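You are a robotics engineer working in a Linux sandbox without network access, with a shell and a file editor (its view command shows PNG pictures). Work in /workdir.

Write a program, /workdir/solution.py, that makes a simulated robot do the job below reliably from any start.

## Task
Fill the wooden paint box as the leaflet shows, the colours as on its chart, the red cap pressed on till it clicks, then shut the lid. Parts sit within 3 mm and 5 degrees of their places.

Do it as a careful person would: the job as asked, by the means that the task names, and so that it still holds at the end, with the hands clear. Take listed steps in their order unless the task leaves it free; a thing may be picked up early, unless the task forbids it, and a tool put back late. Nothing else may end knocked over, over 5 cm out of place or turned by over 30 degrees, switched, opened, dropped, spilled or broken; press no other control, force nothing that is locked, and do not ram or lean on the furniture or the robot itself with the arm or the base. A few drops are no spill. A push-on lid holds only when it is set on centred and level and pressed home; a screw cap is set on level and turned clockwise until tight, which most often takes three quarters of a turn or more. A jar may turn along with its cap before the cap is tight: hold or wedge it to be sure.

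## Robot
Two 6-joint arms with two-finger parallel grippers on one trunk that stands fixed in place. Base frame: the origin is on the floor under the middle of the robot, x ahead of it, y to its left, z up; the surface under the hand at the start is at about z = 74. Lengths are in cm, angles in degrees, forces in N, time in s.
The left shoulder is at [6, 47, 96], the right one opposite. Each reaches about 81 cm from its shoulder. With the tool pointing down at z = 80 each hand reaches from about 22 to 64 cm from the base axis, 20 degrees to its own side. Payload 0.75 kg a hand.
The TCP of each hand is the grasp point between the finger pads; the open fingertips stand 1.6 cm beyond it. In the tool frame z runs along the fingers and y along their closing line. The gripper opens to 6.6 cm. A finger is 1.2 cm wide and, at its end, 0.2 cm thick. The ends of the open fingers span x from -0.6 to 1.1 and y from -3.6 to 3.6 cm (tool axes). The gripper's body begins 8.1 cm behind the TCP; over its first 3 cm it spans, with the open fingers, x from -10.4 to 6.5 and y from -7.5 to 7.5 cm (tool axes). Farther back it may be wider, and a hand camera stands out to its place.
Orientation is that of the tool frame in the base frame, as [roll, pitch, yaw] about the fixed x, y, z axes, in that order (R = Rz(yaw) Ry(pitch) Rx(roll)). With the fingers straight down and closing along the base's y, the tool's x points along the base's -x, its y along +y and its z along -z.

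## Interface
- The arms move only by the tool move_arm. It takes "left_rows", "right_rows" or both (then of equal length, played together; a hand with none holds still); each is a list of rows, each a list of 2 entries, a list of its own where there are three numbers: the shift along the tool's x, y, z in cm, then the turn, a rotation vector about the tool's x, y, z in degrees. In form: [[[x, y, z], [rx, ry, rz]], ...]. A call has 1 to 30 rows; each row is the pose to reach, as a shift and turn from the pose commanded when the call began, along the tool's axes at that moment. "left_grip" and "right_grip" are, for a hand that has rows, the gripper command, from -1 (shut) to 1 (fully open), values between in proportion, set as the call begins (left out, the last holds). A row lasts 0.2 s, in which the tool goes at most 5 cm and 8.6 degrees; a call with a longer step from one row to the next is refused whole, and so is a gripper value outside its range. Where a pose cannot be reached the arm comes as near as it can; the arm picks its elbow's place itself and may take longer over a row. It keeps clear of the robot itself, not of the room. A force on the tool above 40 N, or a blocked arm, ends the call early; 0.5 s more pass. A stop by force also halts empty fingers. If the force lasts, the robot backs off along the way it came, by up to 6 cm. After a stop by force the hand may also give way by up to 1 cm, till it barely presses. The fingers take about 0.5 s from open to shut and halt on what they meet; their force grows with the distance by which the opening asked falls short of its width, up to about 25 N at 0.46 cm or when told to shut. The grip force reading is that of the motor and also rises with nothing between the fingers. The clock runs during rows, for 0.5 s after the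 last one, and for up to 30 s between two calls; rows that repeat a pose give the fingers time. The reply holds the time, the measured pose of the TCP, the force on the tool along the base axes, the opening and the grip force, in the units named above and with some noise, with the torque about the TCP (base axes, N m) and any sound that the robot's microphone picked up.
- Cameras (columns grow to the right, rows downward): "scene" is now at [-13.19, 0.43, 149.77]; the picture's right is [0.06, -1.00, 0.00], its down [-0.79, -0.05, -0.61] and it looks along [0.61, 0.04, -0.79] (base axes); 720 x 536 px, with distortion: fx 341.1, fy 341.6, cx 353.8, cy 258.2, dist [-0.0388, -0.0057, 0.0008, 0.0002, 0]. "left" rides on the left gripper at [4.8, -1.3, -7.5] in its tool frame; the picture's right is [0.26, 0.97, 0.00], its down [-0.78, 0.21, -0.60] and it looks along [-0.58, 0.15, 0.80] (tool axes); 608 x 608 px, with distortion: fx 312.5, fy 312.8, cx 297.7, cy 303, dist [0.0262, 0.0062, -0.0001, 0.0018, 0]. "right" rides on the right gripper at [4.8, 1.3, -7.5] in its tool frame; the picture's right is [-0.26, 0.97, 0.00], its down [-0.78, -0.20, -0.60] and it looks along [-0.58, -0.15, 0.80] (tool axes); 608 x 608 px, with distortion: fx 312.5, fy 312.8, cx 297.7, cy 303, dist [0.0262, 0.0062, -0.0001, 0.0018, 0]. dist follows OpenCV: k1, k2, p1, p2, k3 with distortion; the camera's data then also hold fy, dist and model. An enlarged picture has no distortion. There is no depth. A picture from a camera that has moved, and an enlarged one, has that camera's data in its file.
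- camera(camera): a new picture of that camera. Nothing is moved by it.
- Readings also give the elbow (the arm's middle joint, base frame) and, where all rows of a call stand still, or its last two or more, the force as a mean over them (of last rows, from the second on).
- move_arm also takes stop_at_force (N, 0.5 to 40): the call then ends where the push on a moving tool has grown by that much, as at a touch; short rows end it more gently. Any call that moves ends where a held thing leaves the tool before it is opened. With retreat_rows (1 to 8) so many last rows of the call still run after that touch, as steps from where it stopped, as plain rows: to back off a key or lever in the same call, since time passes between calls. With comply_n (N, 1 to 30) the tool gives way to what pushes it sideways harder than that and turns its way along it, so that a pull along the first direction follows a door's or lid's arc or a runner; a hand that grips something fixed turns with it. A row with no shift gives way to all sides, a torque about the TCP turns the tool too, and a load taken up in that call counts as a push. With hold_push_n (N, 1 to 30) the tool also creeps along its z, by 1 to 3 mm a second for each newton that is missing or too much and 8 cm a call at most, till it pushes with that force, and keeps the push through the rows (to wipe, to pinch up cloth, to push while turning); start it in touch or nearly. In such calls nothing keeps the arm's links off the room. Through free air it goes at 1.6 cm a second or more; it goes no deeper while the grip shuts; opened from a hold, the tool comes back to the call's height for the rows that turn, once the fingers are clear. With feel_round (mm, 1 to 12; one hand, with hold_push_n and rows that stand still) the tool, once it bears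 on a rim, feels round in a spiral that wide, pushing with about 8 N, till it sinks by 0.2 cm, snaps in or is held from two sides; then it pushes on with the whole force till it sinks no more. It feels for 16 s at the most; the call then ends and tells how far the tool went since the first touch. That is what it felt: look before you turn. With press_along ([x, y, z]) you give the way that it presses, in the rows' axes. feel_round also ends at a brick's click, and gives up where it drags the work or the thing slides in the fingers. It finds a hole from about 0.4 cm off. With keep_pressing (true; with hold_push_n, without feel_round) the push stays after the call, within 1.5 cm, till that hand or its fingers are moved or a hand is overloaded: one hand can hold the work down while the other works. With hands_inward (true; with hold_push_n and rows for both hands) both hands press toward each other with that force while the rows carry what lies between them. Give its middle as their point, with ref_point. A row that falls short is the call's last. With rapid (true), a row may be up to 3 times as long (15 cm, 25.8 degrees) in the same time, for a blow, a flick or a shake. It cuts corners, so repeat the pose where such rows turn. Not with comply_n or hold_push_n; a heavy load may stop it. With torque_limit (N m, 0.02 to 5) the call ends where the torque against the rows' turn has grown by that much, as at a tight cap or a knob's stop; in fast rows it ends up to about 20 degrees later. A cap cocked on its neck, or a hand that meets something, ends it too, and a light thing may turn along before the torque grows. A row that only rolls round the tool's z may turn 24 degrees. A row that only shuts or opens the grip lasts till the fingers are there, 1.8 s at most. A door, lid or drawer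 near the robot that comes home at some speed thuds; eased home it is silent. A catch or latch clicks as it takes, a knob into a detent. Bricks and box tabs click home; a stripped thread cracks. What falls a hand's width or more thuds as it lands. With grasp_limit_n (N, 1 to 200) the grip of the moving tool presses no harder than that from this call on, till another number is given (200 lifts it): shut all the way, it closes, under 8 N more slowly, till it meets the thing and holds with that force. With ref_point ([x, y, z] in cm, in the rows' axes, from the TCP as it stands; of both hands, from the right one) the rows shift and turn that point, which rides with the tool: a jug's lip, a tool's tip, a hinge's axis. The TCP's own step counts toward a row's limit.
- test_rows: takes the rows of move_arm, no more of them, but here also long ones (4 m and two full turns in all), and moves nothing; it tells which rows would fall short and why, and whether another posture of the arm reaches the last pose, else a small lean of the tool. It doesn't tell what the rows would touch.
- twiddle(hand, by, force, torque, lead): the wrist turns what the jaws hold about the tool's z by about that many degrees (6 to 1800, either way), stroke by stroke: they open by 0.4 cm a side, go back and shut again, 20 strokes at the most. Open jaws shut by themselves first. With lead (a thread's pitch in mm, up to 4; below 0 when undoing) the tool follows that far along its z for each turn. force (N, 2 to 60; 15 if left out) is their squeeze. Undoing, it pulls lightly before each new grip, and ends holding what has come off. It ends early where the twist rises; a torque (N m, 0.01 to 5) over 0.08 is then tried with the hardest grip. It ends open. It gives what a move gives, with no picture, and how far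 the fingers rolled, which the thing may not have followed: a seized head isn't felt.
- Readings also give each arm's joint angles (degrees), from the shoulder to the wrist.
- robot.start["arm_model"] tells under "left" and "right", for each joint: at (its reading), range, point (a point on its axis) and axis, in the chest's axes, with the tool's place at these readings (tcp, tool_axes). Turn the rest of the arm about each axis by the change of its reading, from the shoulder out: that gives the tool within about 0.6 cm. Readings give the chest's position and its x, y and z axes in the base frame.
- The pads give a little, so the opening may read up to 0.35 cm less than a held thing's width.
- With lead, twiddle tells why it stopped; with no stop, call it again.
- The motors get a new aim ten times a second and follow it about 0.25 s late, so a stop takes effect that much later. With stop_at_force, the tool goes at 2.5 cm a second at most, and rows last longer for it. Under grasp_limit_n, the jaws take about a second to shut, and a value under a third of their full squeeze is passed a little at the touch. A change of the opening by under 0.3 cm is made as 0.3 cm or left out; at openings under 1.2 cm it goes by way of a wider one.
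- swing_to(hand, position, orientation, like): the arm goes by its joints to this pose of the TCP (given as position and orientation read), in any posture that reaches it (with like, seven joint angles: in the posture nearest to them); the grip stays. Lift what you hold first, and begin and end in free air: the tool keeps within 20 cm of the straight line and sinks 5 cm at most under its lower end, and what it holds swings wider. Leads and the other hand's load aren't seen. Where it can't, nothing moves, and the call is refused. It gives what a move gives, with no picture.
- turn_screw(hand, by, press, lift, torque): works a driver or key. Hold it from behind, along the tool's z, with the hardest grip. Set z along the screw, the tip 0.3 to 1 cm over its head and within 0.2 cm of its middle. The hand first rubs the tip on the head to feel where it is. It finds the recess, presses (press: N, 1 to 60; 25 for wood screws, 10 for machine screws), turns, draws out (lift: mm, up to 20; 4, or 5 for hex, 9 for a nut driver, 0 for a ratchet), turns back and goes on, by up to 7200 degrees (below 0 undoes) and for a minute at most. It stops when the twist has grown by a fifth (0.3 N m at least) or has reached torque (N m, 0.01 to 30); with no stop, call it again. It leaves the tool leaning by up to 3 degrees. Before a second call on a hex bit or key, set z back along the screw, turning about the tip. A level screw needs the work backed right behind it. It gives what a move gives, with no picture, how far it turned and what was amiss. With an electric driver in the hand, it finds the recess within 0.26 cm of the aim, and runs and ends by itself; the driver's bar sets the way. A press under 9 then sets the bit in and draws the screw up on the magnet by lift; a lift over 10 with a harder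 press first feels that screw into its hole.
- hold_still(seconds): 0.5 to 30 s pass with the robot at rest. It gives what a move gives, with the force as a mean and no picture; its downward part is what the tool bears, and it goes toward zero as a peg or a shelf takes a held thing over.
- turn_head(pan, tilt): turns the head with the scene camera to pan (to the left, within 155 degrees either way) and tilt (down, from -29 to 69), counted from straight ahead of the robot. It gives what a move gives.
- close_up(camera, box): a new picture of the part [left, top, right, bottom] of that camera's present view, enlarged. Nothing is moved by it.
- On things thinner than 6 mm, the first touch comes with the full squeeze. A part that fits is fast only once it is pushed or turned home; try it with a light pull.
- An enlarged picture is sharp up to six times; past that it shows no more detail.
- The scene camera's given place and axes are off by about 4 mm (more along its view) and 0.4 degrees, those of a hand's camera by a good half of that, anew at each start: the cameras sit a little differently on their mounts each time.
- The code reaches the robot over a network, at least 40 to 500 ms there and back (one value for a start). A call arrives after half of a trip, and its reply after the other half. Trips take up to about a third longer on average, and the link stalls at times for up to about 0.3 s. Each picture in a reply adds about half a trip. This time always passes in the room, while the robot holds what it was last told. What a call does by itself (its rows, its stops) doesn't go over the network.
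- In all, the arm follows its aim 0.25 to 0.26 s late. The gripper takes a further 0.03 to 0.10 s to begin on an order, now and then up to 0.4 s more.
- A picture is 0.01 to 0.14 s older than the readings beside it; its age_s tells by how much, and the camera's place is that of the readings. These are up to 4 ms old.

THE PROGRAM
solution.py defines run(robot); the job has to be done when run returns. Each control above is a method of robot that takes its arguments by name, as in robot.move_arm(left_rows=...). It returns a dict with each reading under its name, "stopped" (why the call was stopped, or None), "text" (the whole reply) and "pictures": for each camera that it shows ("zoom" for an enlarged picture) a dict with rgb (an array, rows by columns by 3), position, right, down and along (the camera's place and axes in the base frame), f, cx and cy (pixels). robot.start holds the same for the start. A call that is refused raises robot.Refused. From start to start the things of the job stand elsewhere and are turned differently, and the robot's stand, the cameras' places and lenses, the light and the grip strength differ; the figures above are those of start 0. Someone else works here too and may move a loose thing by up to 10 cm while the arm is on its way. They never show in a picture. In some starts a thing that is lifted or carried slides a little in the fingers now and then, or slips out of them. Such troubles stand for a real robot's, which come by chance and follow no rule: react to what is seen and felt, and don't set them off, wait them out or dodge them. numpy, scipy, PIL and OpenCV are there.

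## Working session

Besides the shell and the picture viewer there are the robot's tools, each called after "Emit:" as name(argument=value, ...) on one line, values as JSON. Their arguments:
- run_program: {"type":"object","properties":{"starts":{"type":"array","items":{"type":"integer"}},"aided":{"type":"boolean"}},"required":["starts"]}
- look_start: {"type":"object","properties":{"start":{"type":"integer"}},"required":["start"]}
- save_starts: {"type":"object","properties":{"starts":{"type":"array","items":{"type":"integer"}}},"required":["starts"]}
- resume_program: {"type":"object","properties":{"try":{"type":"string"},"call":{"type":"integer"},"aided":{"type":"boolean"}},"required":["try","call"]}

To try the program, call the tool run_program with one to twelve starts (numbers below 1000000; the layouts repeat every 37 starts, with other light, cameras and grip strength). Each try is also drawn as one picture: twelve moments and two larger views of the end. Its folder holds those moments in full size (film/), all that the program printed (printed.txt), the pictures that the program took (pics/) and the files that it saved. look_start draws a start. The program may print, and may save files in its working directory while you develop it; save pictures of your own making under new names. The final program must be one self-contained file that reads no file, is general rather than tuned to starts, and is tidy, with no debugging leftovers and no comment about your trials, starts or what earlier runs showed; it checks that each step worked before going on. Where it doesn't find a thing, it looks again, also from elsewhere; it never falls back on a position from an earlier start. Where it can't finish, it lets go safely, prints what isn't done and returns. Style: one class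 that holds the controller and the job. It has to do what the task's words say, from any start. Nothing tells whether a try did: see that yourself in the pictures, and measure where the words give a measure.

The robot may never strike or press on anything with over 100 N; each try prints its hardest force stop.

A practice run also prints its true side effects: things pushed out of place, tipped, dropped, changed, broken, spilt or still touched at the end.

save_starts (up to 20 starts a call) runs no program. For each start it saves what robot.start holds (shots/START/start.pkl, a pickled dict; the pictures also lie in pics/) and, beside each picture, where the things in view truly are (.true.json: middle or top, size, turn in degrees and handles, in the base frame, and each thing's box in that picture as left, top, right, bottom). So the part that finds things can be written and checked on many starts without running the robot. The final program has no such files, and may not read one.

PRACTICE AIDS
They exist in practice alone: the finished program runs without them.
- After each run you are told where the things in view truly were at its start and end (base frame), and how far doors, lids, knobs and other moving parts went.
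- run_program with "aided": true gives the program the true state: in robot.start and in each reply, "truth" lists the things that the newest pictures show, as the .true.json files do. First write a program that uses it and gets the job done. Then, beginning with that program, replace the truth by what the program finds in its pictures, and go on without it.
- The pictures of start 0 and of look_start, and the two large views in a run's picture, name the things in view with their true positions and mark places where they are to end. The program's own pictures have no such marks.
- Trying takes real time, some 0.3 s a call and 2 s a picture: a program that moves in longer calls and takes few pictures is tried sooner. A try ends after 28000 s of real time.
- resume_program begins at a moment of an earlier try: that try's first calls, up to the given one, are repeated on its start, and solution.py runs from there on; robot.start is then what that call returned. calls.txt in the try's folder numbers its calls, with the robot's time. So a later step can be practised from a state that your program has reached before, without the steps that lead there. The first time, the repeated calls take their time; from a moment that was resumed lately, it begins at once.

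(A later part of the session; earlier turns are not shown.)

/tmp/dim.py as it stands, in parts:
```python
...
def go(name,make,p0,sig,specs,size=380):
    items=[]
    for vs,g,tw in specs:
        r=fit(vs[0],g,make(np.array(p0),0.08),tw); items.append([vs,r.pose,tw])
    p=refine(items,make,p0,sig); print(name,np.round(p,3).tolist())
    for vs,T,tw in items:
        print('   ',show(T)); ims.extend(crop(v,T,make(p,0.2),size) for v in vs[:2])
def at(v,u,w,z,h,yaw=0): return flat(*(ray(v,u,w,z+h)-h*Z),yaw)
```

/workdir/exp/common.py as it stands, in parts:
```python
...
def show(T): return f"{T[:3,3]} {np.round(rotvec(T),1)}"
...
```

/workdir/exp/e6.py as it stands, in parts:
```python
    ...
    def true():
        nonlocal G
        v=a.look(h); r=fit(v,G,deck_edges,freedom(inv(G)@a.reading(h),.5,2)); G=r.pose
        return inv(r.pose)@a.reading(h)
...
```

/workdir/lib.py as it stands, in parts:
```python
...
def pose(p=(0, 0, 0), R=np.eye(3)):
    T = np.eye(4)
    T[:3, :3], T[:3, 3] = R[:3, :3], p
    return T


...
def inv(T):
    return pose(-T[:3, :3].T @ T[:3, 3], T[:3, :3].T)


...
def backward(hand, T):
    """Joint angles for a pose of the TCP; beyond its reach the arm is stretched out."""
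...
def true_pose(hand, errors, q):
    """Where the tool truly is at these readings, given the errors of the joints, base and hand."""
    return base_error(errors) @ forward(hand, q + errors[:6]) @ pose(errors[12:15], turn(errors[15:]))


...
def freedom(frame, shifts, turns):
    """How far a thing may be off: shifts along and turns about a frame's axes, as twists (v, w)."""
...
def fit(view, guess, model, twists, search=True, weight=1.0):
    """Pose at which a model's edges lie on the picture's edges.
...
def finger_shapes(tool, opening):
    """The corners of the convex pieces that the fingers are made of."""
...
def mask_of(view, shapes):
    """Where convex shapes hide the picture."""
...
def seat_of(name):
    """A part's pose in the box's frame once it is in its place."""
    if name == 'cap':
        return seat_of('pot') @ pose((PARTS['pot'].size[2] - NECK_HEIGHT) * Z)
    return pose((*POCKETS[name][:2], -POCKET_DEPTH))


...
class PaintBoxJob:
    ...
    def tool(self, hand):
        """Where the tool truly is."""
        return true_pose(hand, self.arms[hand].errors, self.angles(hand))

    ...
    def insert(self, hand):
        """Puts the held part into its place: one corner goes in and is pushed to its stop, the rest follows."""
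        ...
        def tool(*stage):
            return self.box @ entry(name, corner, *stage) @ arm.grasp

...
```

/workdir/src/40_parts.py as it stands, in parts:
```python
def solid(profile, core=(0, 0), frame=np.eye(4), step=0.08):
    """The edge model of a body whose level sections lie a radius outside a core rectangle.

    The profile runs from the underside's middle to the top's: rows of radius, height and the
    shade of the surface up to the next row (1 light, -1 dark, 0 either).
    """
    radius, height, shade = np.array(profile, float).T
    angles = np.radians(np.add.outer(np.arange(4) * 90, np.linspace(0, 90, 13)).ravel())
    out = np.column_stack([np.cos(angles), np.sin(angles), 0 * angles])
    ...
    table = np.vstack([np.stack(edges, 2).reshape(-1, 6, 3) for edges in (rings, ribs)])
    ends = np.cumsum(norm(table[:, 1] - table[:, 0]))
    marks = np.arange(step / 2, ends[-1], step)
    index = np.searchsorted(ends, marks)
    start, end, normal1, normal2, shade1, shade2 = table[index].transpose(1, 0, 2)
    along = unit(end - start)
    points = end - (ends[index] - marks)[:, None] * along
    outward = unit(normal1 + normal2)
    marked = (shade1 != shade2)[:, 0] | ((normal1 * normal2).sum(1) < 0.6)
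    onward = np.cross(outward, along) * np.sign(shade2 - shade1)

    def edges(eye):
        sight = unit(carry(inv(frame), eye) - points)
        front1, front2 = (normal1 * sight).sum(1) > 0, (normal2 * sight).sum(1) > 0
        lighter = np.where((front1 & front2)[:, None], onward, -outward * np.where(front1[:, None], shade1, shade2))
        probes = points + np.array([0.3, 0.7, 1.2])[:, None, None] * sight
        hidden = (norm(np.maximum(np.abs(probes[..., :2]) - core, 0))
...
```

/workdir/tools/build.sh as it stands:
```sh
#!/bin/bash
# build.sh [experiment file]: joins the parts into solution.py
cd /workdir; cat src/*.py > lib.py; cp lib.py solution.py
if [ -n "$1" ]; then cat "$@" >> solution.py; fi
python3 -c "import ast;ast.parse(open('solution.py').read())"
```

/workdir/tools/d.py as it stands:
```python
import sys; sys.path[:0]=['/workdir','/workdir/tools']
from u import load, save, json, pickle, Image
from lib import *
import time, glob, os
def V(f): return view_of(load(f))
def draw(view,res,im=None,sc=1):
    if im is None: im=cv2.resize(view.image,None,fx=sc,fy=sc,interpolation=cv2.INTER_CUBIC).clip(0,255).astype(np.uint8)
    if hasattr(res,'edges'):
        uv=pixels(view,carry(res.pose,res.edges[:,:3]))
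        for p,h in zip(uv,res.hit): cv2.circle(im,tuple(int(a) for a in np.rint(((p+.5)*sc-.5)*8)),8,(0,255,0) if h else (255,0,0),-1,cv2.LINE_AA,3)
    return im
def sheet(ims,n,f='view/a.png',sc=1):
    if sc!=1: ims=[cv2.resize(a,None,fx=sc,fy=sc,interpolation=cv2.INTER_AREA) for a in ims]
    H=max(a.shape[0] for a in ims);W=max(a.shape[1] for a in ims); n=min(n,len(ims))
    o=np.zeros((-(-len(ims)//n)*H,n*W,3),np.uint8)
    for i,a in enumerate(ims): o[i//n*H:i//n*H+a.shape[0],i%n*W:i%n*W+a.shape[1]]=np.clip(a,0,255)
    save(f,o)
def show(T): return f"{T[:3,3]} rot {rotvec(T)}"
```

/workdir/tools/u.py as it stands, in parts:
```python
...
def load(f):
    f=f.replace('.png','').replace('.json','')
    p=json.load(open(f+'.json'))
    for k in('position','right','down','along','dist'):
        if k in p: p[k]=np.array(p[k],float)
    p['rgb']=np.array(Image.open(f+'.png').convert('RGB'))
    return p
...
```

View /workdir/start0/pics/000_scene.png

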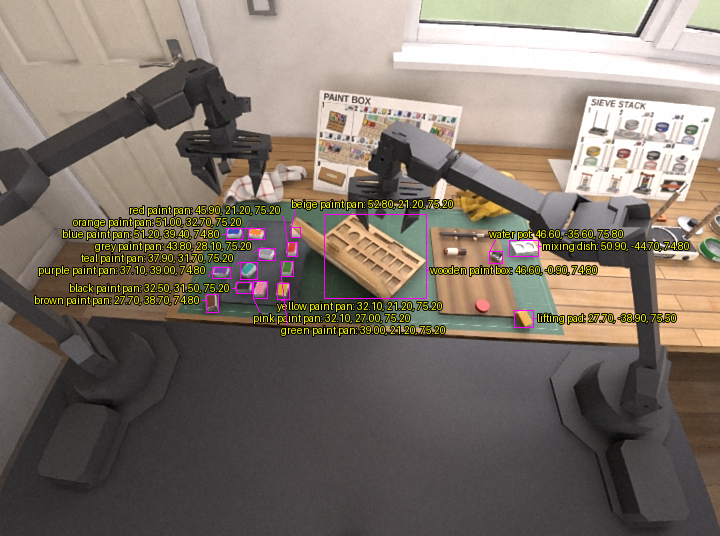

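```bash
cd /workdir; python3 -c "
import json,glob
f=sorted(glob.glob('shots/8/pics/*scene*.true.json'))[0]
for t in json.load(open(f)): 
    if 'pan' not in t['name'] or 'black' in t['name']: print(t)
"; ls runs/020_start8 | grep -i -E "pot|state" | head -50; grep -n "512\.\|513\." runs/020_start8/calls.txt | cut -c1-150; cat /tmp/dim.py
```

```text
n0274_sight_pot.jpg
n0276_sight_pot.jpg
n0284_load_pot.jpg
n0293_seated_pot.jpg
n0294_sight_pot.jpg
n0301_sight_pot.jpg
n0308_sight_pot.jpg
n0315_sight_pot.jpg
n0322_sight_pot.jpg
n0329_sight_pot.jpg
n0336_sight_pot.jpg
n0343_sight_pot.jpg
state_114_purple.pkl
state_135_blue.pkl
state_154_teal.pkl
state_173_green.pkl
state_194_beige.pkl
state_219_brown.pkl
state_238_grey.pkl
state_271_black.pkl
state_51_orange.pkl
state_72_red.pkl
state_93_pink.pkl
342:342 512.8 s move_arm
343:343 512.9 s close_up
import sys; sys.path.insert(0,'/workdir/tools')
from d import *
from scipy.spatial import cKDTree
def hv(s):
    vs=pickle.load(open(f'runs/017_start{s}/views.pkl','rb'))
    for v in vs: v.image=v.image.astype(np.float32); v.hidden=v.hidden.astype(np.float32)
    return vs
def matches(v,T,model,reach=3):
    e=model(carry(inv(T),v.pose[:3,3])); tw=freedom(np.eye(4),1,0)
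    c,g,ok=edge_scan(v,T,e,tw,reach,1)
    P=carry(T,e[:,:3]); uv=pixels(v,P); al=unit(pixels(v,carry(T,e[:,:3]+0.01*e[:,3:6]))-uv); ac=al[:,::-1]*[1,-1]
    m=c[:,1:-1]; pk=m*((m>=c[:,:-2])&(m>c[:,2:])); st=np.arange(1-reach,reach)
    k=(np.sqrt(pk)*np.exp(-.5*(st/(reach*.7))**2)).argmax(1); r=np.arange(len(e))
    b,p,a=c[r,k],c[r,k+1],c[r,k+2]
    miss=st[k]+np.clip(.5*(b-a)/np.minimum(b-2*p+a,-1e-6),-1,1)
    good=ok&(pk[r,k]>0.03)
    return (uv+miss[:,None]*ac)[good],ac[good]
def refine(items,make,p0,sig,its=(6,4,3,3)):
    """items: list of [views, pose, twists]"""
    p=np.array(p0,float); sig=np.broadcast_to(sig,p.shape)
    for reach in its:
        M=[[matches(v,T,make(p,0.05),reach) for v in vs] for vs,T,tw in items]
        def res(x):
            q=p+x[:len(p)]; mod=make(q,0.02); out=[(q-p0)/sig]; k=len(p)
            for (vs,T,tw),m in zip(items,M):
                s=x[k:k+len(tw)]; k+=len(tw); U=T@twisted(s@tw); out.append(s)
                for v,(pt,ac) in zip(vs,m):
                    if not len(pt): continue
                    e=mod(carry(inv(U),v.pose[:3,3])); uv=pixels(v,carry(U,e[:,:3]))
                    n=unit(pixels(v,carry(U,e[:,:3]+0.01*e[:,3:6]))-uv)[:,::-1]*[1,-1]
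                    d,i=cKDTree(uv).query(pt); out.append(((uv[i]-pt)*n[i]).sum(1)*np.sign((n[i]*ac).sum(1)))
            return np.concatenate(out)
        n=len(p)+sum(len(i[2]) for i in items); x=np.zeros(n)
        for _ in range(2):
            r=res(x); J=np.column_stack([(res(x+0.004*np.eye(n)[i])-r)/0.004 for i in range(n)]).clip(-300,300)
            w=1/(1+(r/(reach/4))**2); x=x-np.linalg.solve(J.T@(J*w[:,None])+1e-3*np.eye(n),J.T@(w*r))
        k=len(p); p=p+x[:k]
        for it in items: it[1]=it[1]@twisted(x[k:k+len(it[2])]@it[2]); k+=len(it[2])
    return p
def crop(v,T,mod,size=300):
    e=mod(carry(inv(T),v.pose[:3,3])); uv=pixels(v,carry(T,e[:,:3])); c=(uv.min(0)+uv.max(0))/2; sc=size/(np.ptp(uv,axis=0).max()*1.2)
    A=np.array([[sc,0,size/2-sc*c[0]],[0,sc,size/2-sc*c[1]]]); im=cv2.warpAffine(v.image,A,(size,size),flags=cv2.INTER_CUBIC).clip(0,255).astype(np.uint8)
    for q in uv@A[:,:2].T+A[:,2]: cv2.circle(im,tuple(int(a) for a in np.rint(q*8)),6,(0,255,0),-1,cv2.LINE_AA,3)
    return im
def ray(v,u,w,z):
    d=v.pose[:3,:3]@np.r_[(np.array([u,w])-v.centre)/v.focal,1]; return v.pose[:3,3]+d*(z-v.pose[2,3])/d[2]
H=hv(8); Z8=lambda n:V(f'runs/017_start8/pics/{n:03d}_zoom'); Z18=lambda n:V(f'runs/011_start18/pics/{n:03d}_zoom')
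I=np.eye(4); ims=[]
def go(name,make,p0,sig,specs,size=380):
    items=[]
    for vs,g,tw in specs:
        r=fit(vs[0],g,make(np.array(p0),0.08),tw); items.append([vs,r.pose,tw])
    p=refine(items,make,p0,sig); print(name,np.round(p,3).tolist())
    for vs,T,tw in items:
        print('   ',show(T)); ims.extend(crop(v,T,make(p,0.2),size) for v in vs[:2])
def at(v,u,w,z,h,yaw=0): return flat(*(ray(v,u,w,z+h)-h*Z),yaw)Traceback (most recent call last):
  File "<string>", line 5, in <module>
    if 'pan' not in t['name'] or 'black' in t['name']: print(t)
                    ~^^^^^^^^
TypeError: string indices must be integers, not 'str'
```

```bash
cd /workdir; grep -n -A45 "PLAN pot" runs/020_start8/log.txt | head -70 | cut -c1-200; ls runs/020_start8/pics | tail -30; cat tools/tile.py
```

```text
109: 512.8 #271 PLAN pot right az 120 lean -7 cost 0.5 stage None
110- 523.4 #274 sight pot [-0.04 -0.86 -0.6 ] [ 0.2 -0.1  0. ] met 0.75 n 363
111- 524.7 #276 sight pot [ 0.01 -0.03 -0.09] [ 0.2 -0.   0. ] met 0.65 n 310
112- 527.7 #279 grip pot [-0.02  0.03 -0.14] [-0.1  0.1 -0. ]
113- 537.8 #284 load pot [ 0.   -0.05 -0.14] [1.7 0.2 0. ] met 0.49 n 208
114- 537.8 #284 box box [0.09 0.21 0.04] [ 0.2 -0.5 -0.1] met 0.69 n 431
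115- 545.1 #288 seat pot (1, 1) corner [ 0.12  0.11 -0.63] rot [-0.4 -0.1 -0.3] F [-3.4, -8.6, 5.9] w 2.65
116- 549.3 #293 box box [-0.09 -0.09  0.08] [0.2 0.2 0.3] met 0.62 n 506
117- 549.3 #293 seated pot [ 0.1   0.08 -0.16] [ 4.5 -2.6  0. ] met 0.55 n 231
118- 549.3 #294 sight pot [ 0.02 -0.07 -0.15] [-1.  -0.5 -0. ] met 0.43 n 208
119- 549.3 #294 ERR pot the pot does not sit in its place
120: 557.5 #298 PLAN pot right az 120 lean -0 cost 5.2 stage None
121- 569.5 #301 sight pot [-0.02  0.14 -0.35] [-0.5 -0.   0. ] met 0.41 n 200
122- 569.5 #301 ERR pot the pot is not where it was
123: 577.4 #305 PLAN pot right az 120 lean -0 cost 5.2 stage None
124- 589.7 #308 sight pot [ 0.05  0.02 -0.73] [ 1.5  0.4 -0. ] met 0.40 n 194
125- 589.7 #308 ERR pot the pot is not where it was
126: 597.6 #312 PLAN pot right az 120 lean -0 cost 5.2 stage None
127- 609.9 #315 sight pot [0.02 0.19 0.04] [ 1.7 -0.7 -0. ] met 0.50 n 240
128- 609.9 #315 ERR pot the pot is not where it was
129: 617.8 #319 PLAN pot right az 120 lean -0 cost 5.2 stage None
130- 630.1 #322 sight pot [-0.19  0.16 -0.24] [ 2.6  6.4 -0. ] met 0.47 n 230
131- 630.1 #322 ERR pot the pot is not where it was
132: 638.0 #326 PLAN pot right az 120 lean -0 cost 5.2 stage None
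133- 650.1 #329 sight pot [ 0.03  0.06 -0.68] [ 1.6  1.  -0. ] met 0.38 n 186
134- 650.1 #329 ERR pot the pot is not where it was
135: 658.0 #333 PLAN pot right az 120 lean -0 cost 5.2 stage None
136- 670.2 #336 sight pot [ 0.04  0.05 -0.69] [ 1.6  0.1 -0. ] met 0.35 n 171
137- 670.2 #336 ERR pot the pot is not where it was
138: 678.0 #340 PLAN pot right az 120 lean -0 cost 5.2 stage None
139- 690.3 #343 sight pot [ 0.07  0.07 -0.5 ] [ 1.4  0.3 -0. ] met 0.40 n 195
140- 690.3 #343 ERR pot the pot is not where it was
434_zoom.json
434_zoom.png
437_zoom.json
437_zoom.png
438_zoom.json
438_zoom.png
442_zoom.json
442_zoom.png
445_zoom.json
445_zoom.png
446_zoom.json
446_zoom.png
449_zoom.json
449_zoom.png
453_zoom.json
453_zoom.png
454_zoom.json
454_zoom.png
457_zoom.json
457_zoom.png
460_zoom.json
460_zoom.png
461_zoom.json
461_zoom.png
464_zoom.json
464_zoom.png
468_zoom.json
468_zoom.png
469_zoom.json
469_zoom.png
import sys, numpy as np, cv2, os
from PIL import Image
out=sys.argv[1]; ncol=int(sys.argv[2]); sc=float(sys.argv[3]); fs=sys.argv[4:]
ims=[]
for f in fs:
    a=np.array(Image.open(f).convert('RGB'))
    if sc!=1: a=cv2.resize(a,None,fx=sc,fy=sc,interpolation=cv2.INTER_AREA if sc<1 else cv2.INTER_CUBIC)
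    cv2.putText(a,os.path.basename(f)[:-4],(3,14),0,0.45,(255,255,0),1)
    ims.append(a)
H=max(a.shape[0] for a in ims);W=max(a.shape[1] for a in ims)
n=-(-len(ims)//ncol)
o=np.zeros((n*H,ncol*W,3),np.uint8)
for i,a in enumerate(ims): o[i//ncol*H:i//ncol*H+a.shape[0],i%ncol*W:i%ncol*W+a.shape[1]]=a
Image.fromarray(o).save(out)
```

```bash
cd /workdir; python3 -c "
import json,glob
f=sorted(glob.glob('shots/8/pics/*scene*.true.json'))[0]
d=json.load(open(f)); print(d.keys())
for k,v in d.items():
  if isinstance(v,list):
    for t in v:
      if 'pan' not in t['name'] or 'black' in t['name']: print({a:b for a,b in t.items() if a!='box'})
"; cat tools/d.py; sed -n 338,380p runs/020_start8/calls.txt | tr '\n' ';'; ls runs/020_start8/pics | grep png | awk -F_ '$1>335 && $1<400' | tr '\n' ' '
```

```text
dict_keys(['time_s', 'things'])
{'name': 'wooden paint box', 'centre': [49.2, -0.9, 74.8], 'size': [27.0, 15.0, 1.7], 'yaw': 115.0, 'tilt': 0, 'foot_top_z': [74.0, 75.7]}
{'name': 'black paint pan', 'centre': [33.5, 29.6, 75.2], 'size': [2.4, 3.8, 1.7], 'yaw': -150.0, 'tilt': 0, 'foot_top_z': [74.4, 76.1]}
{'name': 'mixing dish', 'centre': [40.0, -25.0, 75.6], 'size': [6.6, 3.8, 1.7], 'yaw': -90.0, 'tilt': 0, 'foot_top_z': [74.8, 76.5]}
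{'name': 'lifting pad', 'centre': [28.7, -28.3, 75.7], 'size': [2.6, 3.8, 1.9], 'yaw': -43.0, 'tilt': 0, 'foot_top_z': [74.8, 76.7]}
{'name': 'water pot', 'centre': [30.2, -43.9, 75.0], 'size': [3.2, 3.2, 2.0], 'yaw': -132.0, 'tilt': 0, 'foot_top_z': [74.0, 76.0]}
import sys; sys.path[:0]=['/workdir','/workdir/tools']
from u import load, save, json, pickle, Image
from lib import *
import time, glob, os
def V(f): return view_of(load(f))
def draw(view,res,im=None,sc=1):
    if im is None: im=cv2.resize(view.image,None,fx=sc,fy=sc,interpolation=cv2.INTER_CUBIC).clip(0,255).astype(np.uint8)
    if hasattr(res,'edges'):
        uv=pixels(view,carry(res.pose,res.edges[:,:3]))
        for p,h in zip(uv,res.hit): cv2.circle(im,tuple(int(a) for a in np.rint(((p+.5)*sc-.5)*8)),8,(0,255,0) if h else (255,0,0),-1,cv2.LINE_AA,3)
    return im
def sheet(ims,n,f='view/a.png',sc=1):
    if sc!=1: ims=[cv2.resize(a,None,fx=sc,fy=sc,interpolation=cv2.INTER_AREA) for a in ims]
    H=max(a.shape[0] for a in ims);W=max(a.shape[1] for a in ims); n=min(n,len(ims))
    o=np.zeros((-(-len(ims)//n)*H,n*W,3),np.uint8)
    for i,a in enumerate(ims): o[i//n*H:i//n*H+a.shape[0],i%n*W:i%n*W+a.shape[1]]=np.clip(a,0,255)
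    save(f,o)
def show(T): return f"{T[:3,3]} rot {rotvec(T)}"
338 508.6 s move_arm;339 509.3 s move_arm;340 510.5 s move_arm;341 511.9 s move_arm;342 512.8 s move_arm;343 512.9 s close_up;344 520.6 s move_arm;345 523.4 s move_arm;346 523.4 s close_up;347 524.7 s move_arm;348 524.7 s close_up;349 525.8 s move_arm;350 526.5 s move_arm;351 527.7 s move_arm;352 529.0 s move_arm;353 530.4 s move_arm;354 537.0 s move_arm;355 537.8 s move_arm;356 537.8 s close_up;357 539.2 s move_arm;358 540.0 s move_arm;359 540.7 s move_arm;360 545.1 s move_arm;361 545.8 s move_arm;362 547.0 s move_arm;363 548.3 s move_arm;364 549.3 s move_arm;365 549.3 s close_up;366 549.9 s close_up;367 556.8 s move_arm;368 557.5 s move_arm;369 557.5 s close_up;370 559.6 s close_up;371 568.6 s move_arm;372 569.5 s move_arm;373 569.6 s close_up;374 576.5 s move_arm;375 577.4 s move_arm;376 577.5 s close_up;377 579.7 s close_up;378 588.8 s move_arm;379 589.7 s move_arm;380 589.8 s close_up;336_zoom.png 344_zoom.png 352_zoom.png 354_zoom.png 356_zoom.png 367_zoom.png 368_zoom.png 370_zoom.png 372_zoom.png 379_zoom.png 387_zoom.png 390_zoom.png 392_zoom.png 
```

```bash
cd /workdir; ls runs/020_start8/pics | grep png | awk -F_ '$1>392 && $1<445' | tr '\n' ' '; grep -c . runs/020_start8/calls.txt; cd runs/020_start8; python3 ../../tools/tile.py /workdir/view/a.png 3 0.8 pics/370_zoom.png pics/372_zoom.png pics/379_zoom.png pics/387_zoom.png pics/390_zoom.png pics/392_zoom.png
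```

```text
401_zoom.png 410_zoom.png 411_zoom.png 415_zoom.png 416_zoom.png 419_zoom.png 422_zoom.png 423_zoom.png 427_zoom.png 430_zoom.png 431_zoom.png 434_zoom.png 437_zoom.png 438_zoom.png 442_zoom.png 419
```

View /workdir/view/a.png

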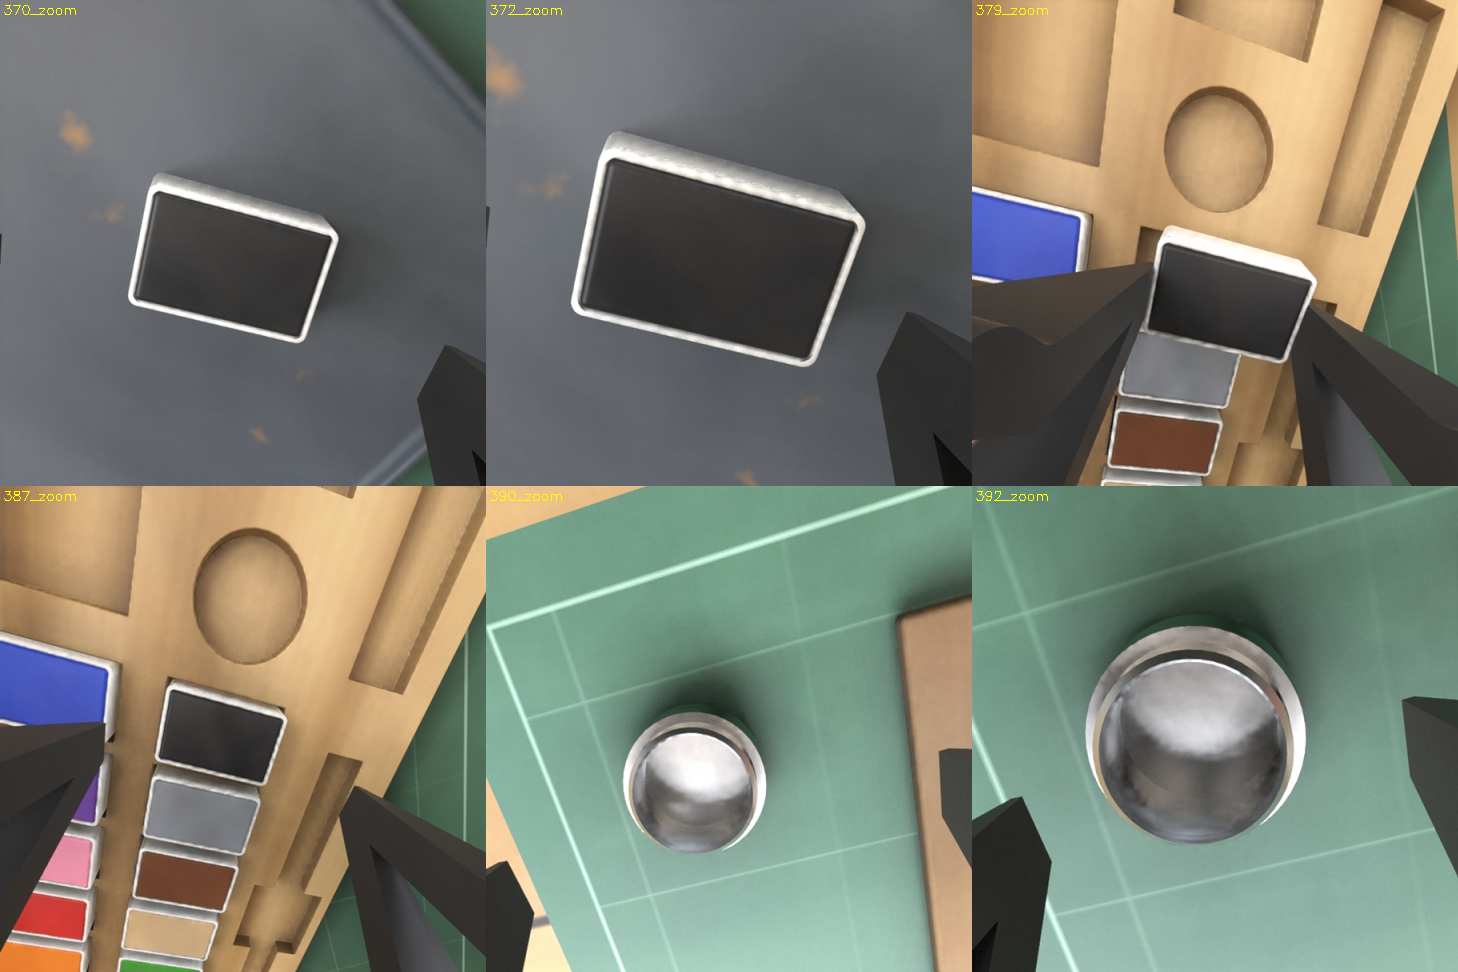

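```bash
cd /workdir; cat > /tmp/p.py <<'E'
import sys; sys.path.insert(0,'/workdir/tools')
from d import *
ims=[]
for n,c,h in ((392,(280,310),170),(401,(300,350),170),(411,(300,300),250),(415,(300,300),200)):
    v=V(f'runs/020_start8/pics/{n}_zoom'); im=v.image[c[1]-h:c[1]+h,c[0]-h:c[0]+h]
    ims.append(cv2.resize(im,(680,680),interpolation=cv2.INTER_CUBIC))
sheet(ims,2)
E
python3 /tmp/p.py
```

```text
(no output)
```

View /workdir/view/a.png

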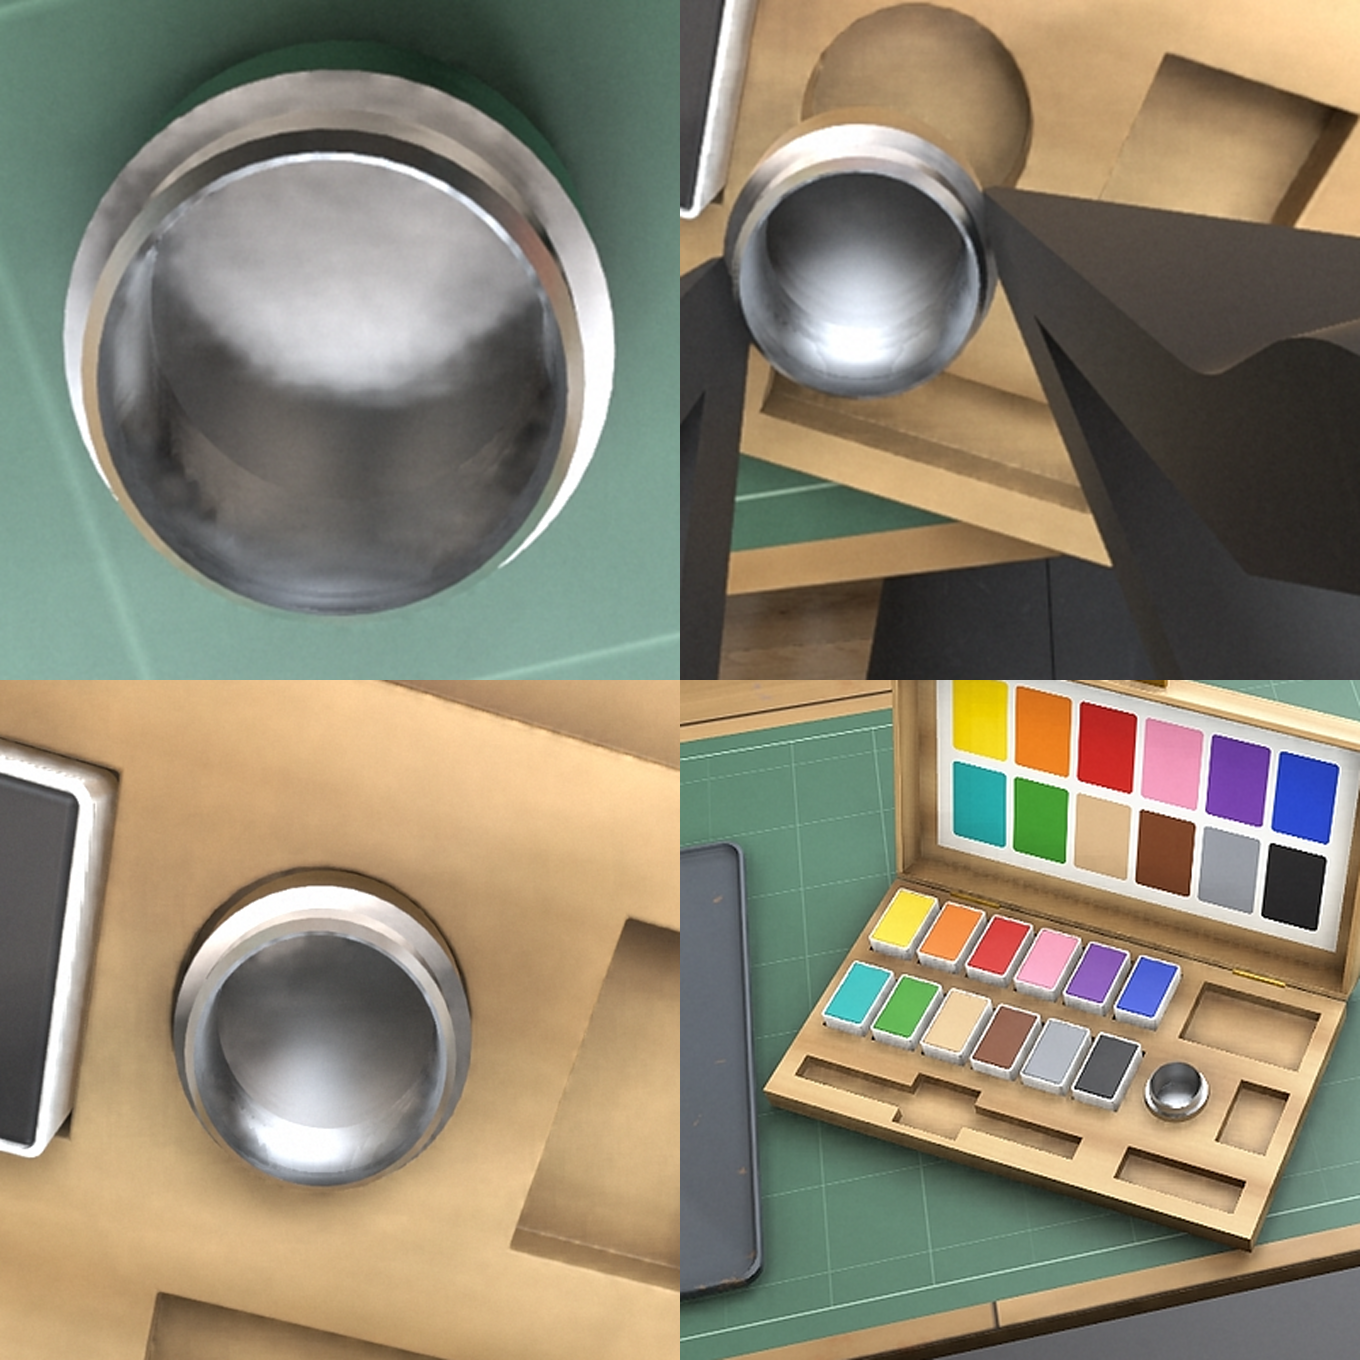

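```bash
cd /workdir; sed -i 's/def solid(profile, core=(0, 0), frame=np.eye(4), step=0.08):/def solid(profile, core=(0, 0), frame=np.eye(4), step=0.08, crease=0.6):/; s/((normal1 \* normal2).sum(1) < 0.6)/((normal1 * normal2).sum(1) < crease)/' src/40_parts.py; tools/build.sh; cat > /tmp/p.py <<'E'
exec(open('/tmp/dim.py').read())
def mk(p,step):
    h1,rn,h2,rt,rb=p
    return solid([(0,0,0),(rb,0,0),(1.6,h1,0),(rn,h1,0),(rn,h2,0),(rt,2,0),(0,2,0)],step=step,crease=0.95)
R=lambda n:V(f'runs/020_start8/pics/{n}_zoom')
tw=freedom(pose(Z),0.3,(3,3,0)); specs=[]
for n,(u,w),z in ((390,(261,383),74),(392,(281,330),74),(401,(210,412),77.2),(411,(284,328),74.9),(410,None,74.9),(415,(392,340),74.9)):
    v=R(n)
    if n==390: u,w=261,383
    if n==410: continue
    if n==401: u,w=220,322
    g=at(v,u,w,z,2.0)
    if n in(401,390,392,411):
        pass
    r=fit(v,g,mk([1.35,1.38,1.8,1.26,1.6],0.08),freedom(pose(Z),(0.5,0.5,0.8),(3,3,0))); print(n,r.met,show(r.pose))
    specs.append(([v],r.pose,tw))
go('pot',mk,[1.35,1.38,1.8,1.26,1.6],0.1,specs,420)
sheet(ims,3)
E
python3 /tmp/p.py
```

```text
390 0.6707818930041153 [ 29.87 -43.94  74.46] rot [-2.93 -0.79  0.  ]
392 0.5418410041841004 [ 29.91 -43.85  74.43] rot [-2.11 -0.93  0.  ]
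401 0.4686192468619247 [32.23 -3.89 76.78] rot [8.7  5.35 0.  ]
411 0.6296296296296297 [33.41 -4.91 75.3 ] rot [-2.    0.53  0.  ]Traceback (most recent call last):
  File "/tmp/p.py", line 7, in <module>
    for n,(u,w),z in ((390,(261,383),74),(392,(281,330),74),(401,(210,412),77.2),(411,(284,328),74.9),(410,None,74.9),(415,(392,340),74.9)):
          ^^^^^
TypeError: cannot unpack non-iterable NoneType object
```

View /workdir/view/a.png

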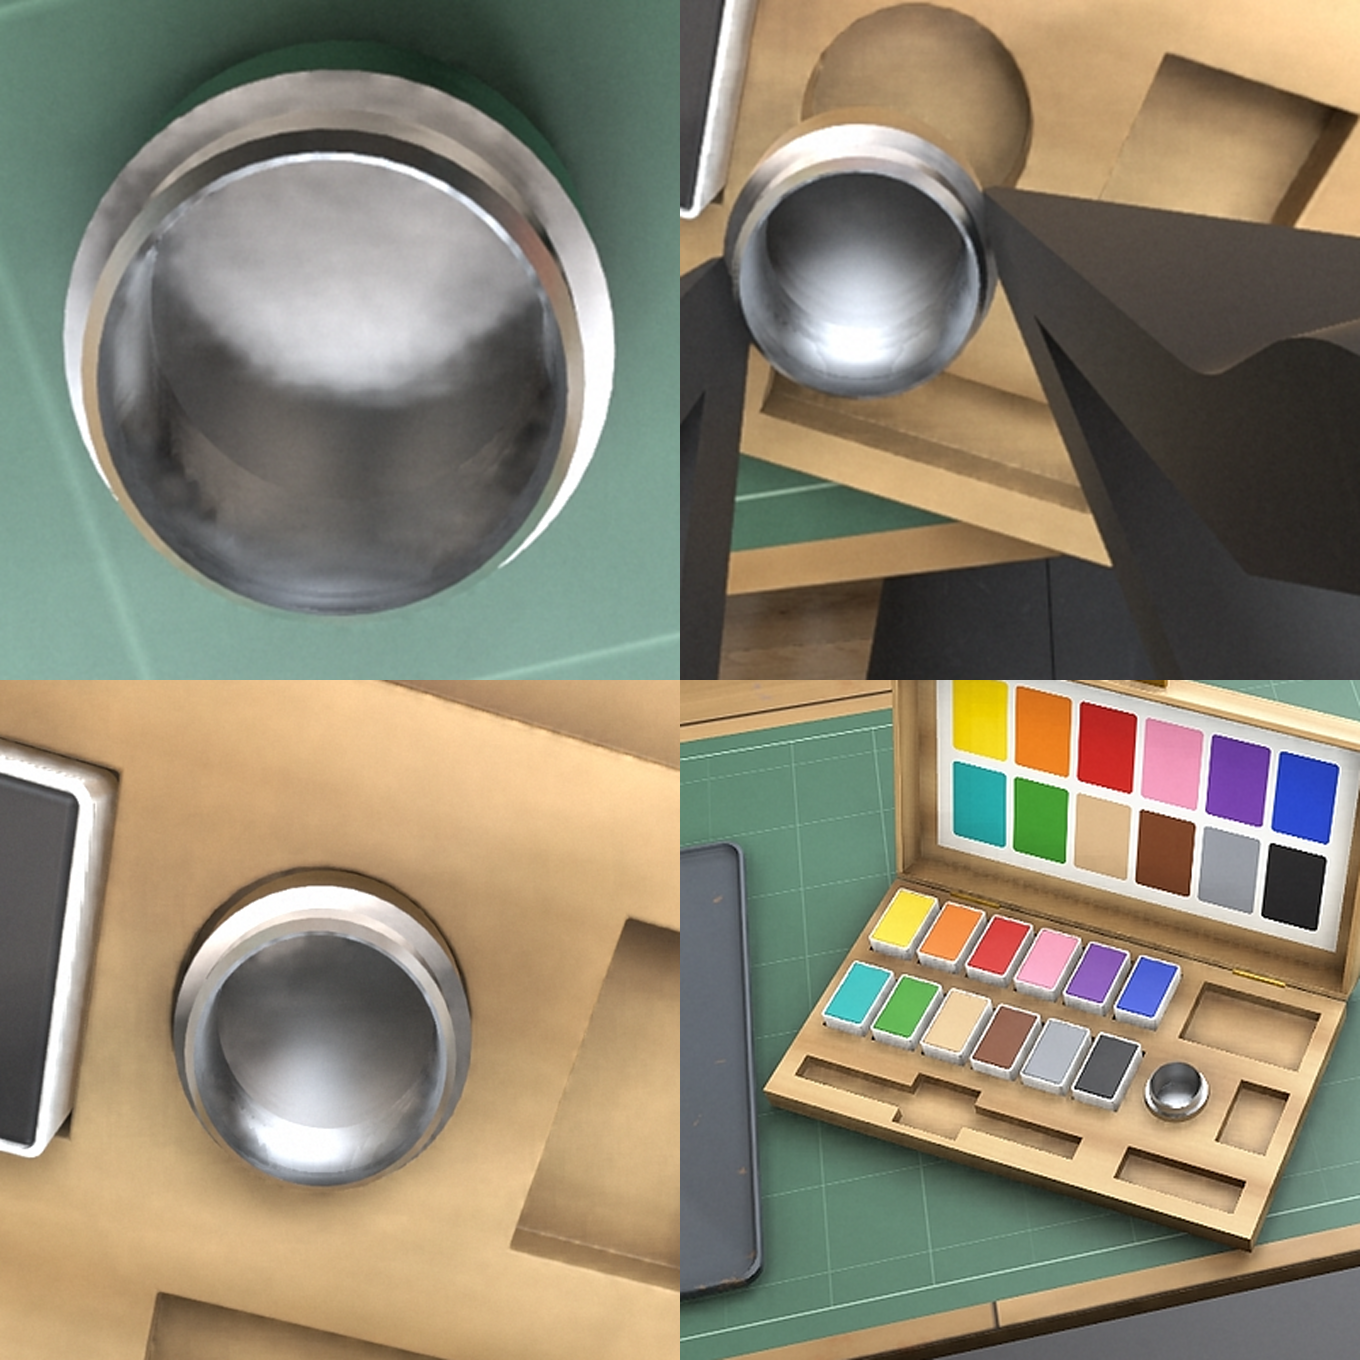

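```bash
cd /workdir; cat >> tools/d.py <<'E'
def HV(run,n,hand,st,opening=6.6):
    v=V(glob.glob(f'runs/{run}/pics/{n:03d}_*.png')[0][:-4]); arm=st['arms'][hand]
    v.angles=backward(hand,v.pose@inv(arm.camera)); v.tool=true_pose(hand,arm.errors,v.angles); v.pose=v.tool@arm.mount@arm.camera
    v.hidden=mask_of(v,finger_shapes(v.tool,opening)); return v
E
cat > /tmp/p.py <<'E'
exec(open('/tmp/dim.py').read())
st=pickle.load(open('runs/020_start8/state_271_black.pkl','rb'))
def mk(p,step):
    h1,rn,h2,rt,rb=p
    return solid([(0,0,0),(rb,0,0),(1.6,h1,0),(rn,h1,0),(rn,h2,0),(rt,2,0),(0,2,0)],step=step,crease=0.95)
p0=[1.3,1.40,1.78,1.28,1.6]; specs=[]
for n,(u,w),z,o in ((390,(261,393),74,6.6),(392,(278,338),74,4.4),(401,(219,322),77.0,2.65),(411,(285,330),74.9,6.6)):
    v=HV('020_start8',n,'right',st,o)
    g=at(v,u,w,z,2.0)
    r=fit(v,g,mk(p0,0.08),freedom(pose(Z),(0.2,0.2,0.5),(3,3,0) if n==401 else 0)); print(n,r.met,show(r.pose))
    specs.append(([v],r.pose,freedom(pose(Z),0.1,(3,3,0) if n==401 else (0.5,0.5,0))))
print(show(st['box']),show(st['box']@seat_of('pot')))
go('pot',mk,p0,0.1,specs,500)
sheet(ims,2)
E
python3 /tmp/p.py
```

```text
390 0.6822810590631364 [ 31.11 -44.17  73.89] rot [0. 0. 0.]
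392 0.5767634854771784 [ 31.14 -44.17  73.84] rot [0. 0. 0.]
401 0.532033426183844 [33.17 -3.95 76.71] rot [ 6.01 -1.98  0.  ]
411 0.6331967213114754 [33.82 -4.79 74.73] rot [0. 0. 0.]
[38.24  0.89 75.31] rot [   0.11    0.65 -122.16] [33.71 -4.52 74.47] rot [   0.11    0.65 -122.16]
pot [1.295, 1.398, 1.845, 1.287, 1.601]
    [ 31.14 -44.19  73.86] rot [-0.39 -1.06 -0.  ]
    [ 31.16 -44.18  73.84] rot [-0.31 -0.86 -0.  ]
    [33.21 -3.94 76.72] rot [ 6.74 -3.46 -0.07]
    [33.83 -4.79 74.71] rot [-0.05 -0.94  0.  ]
```

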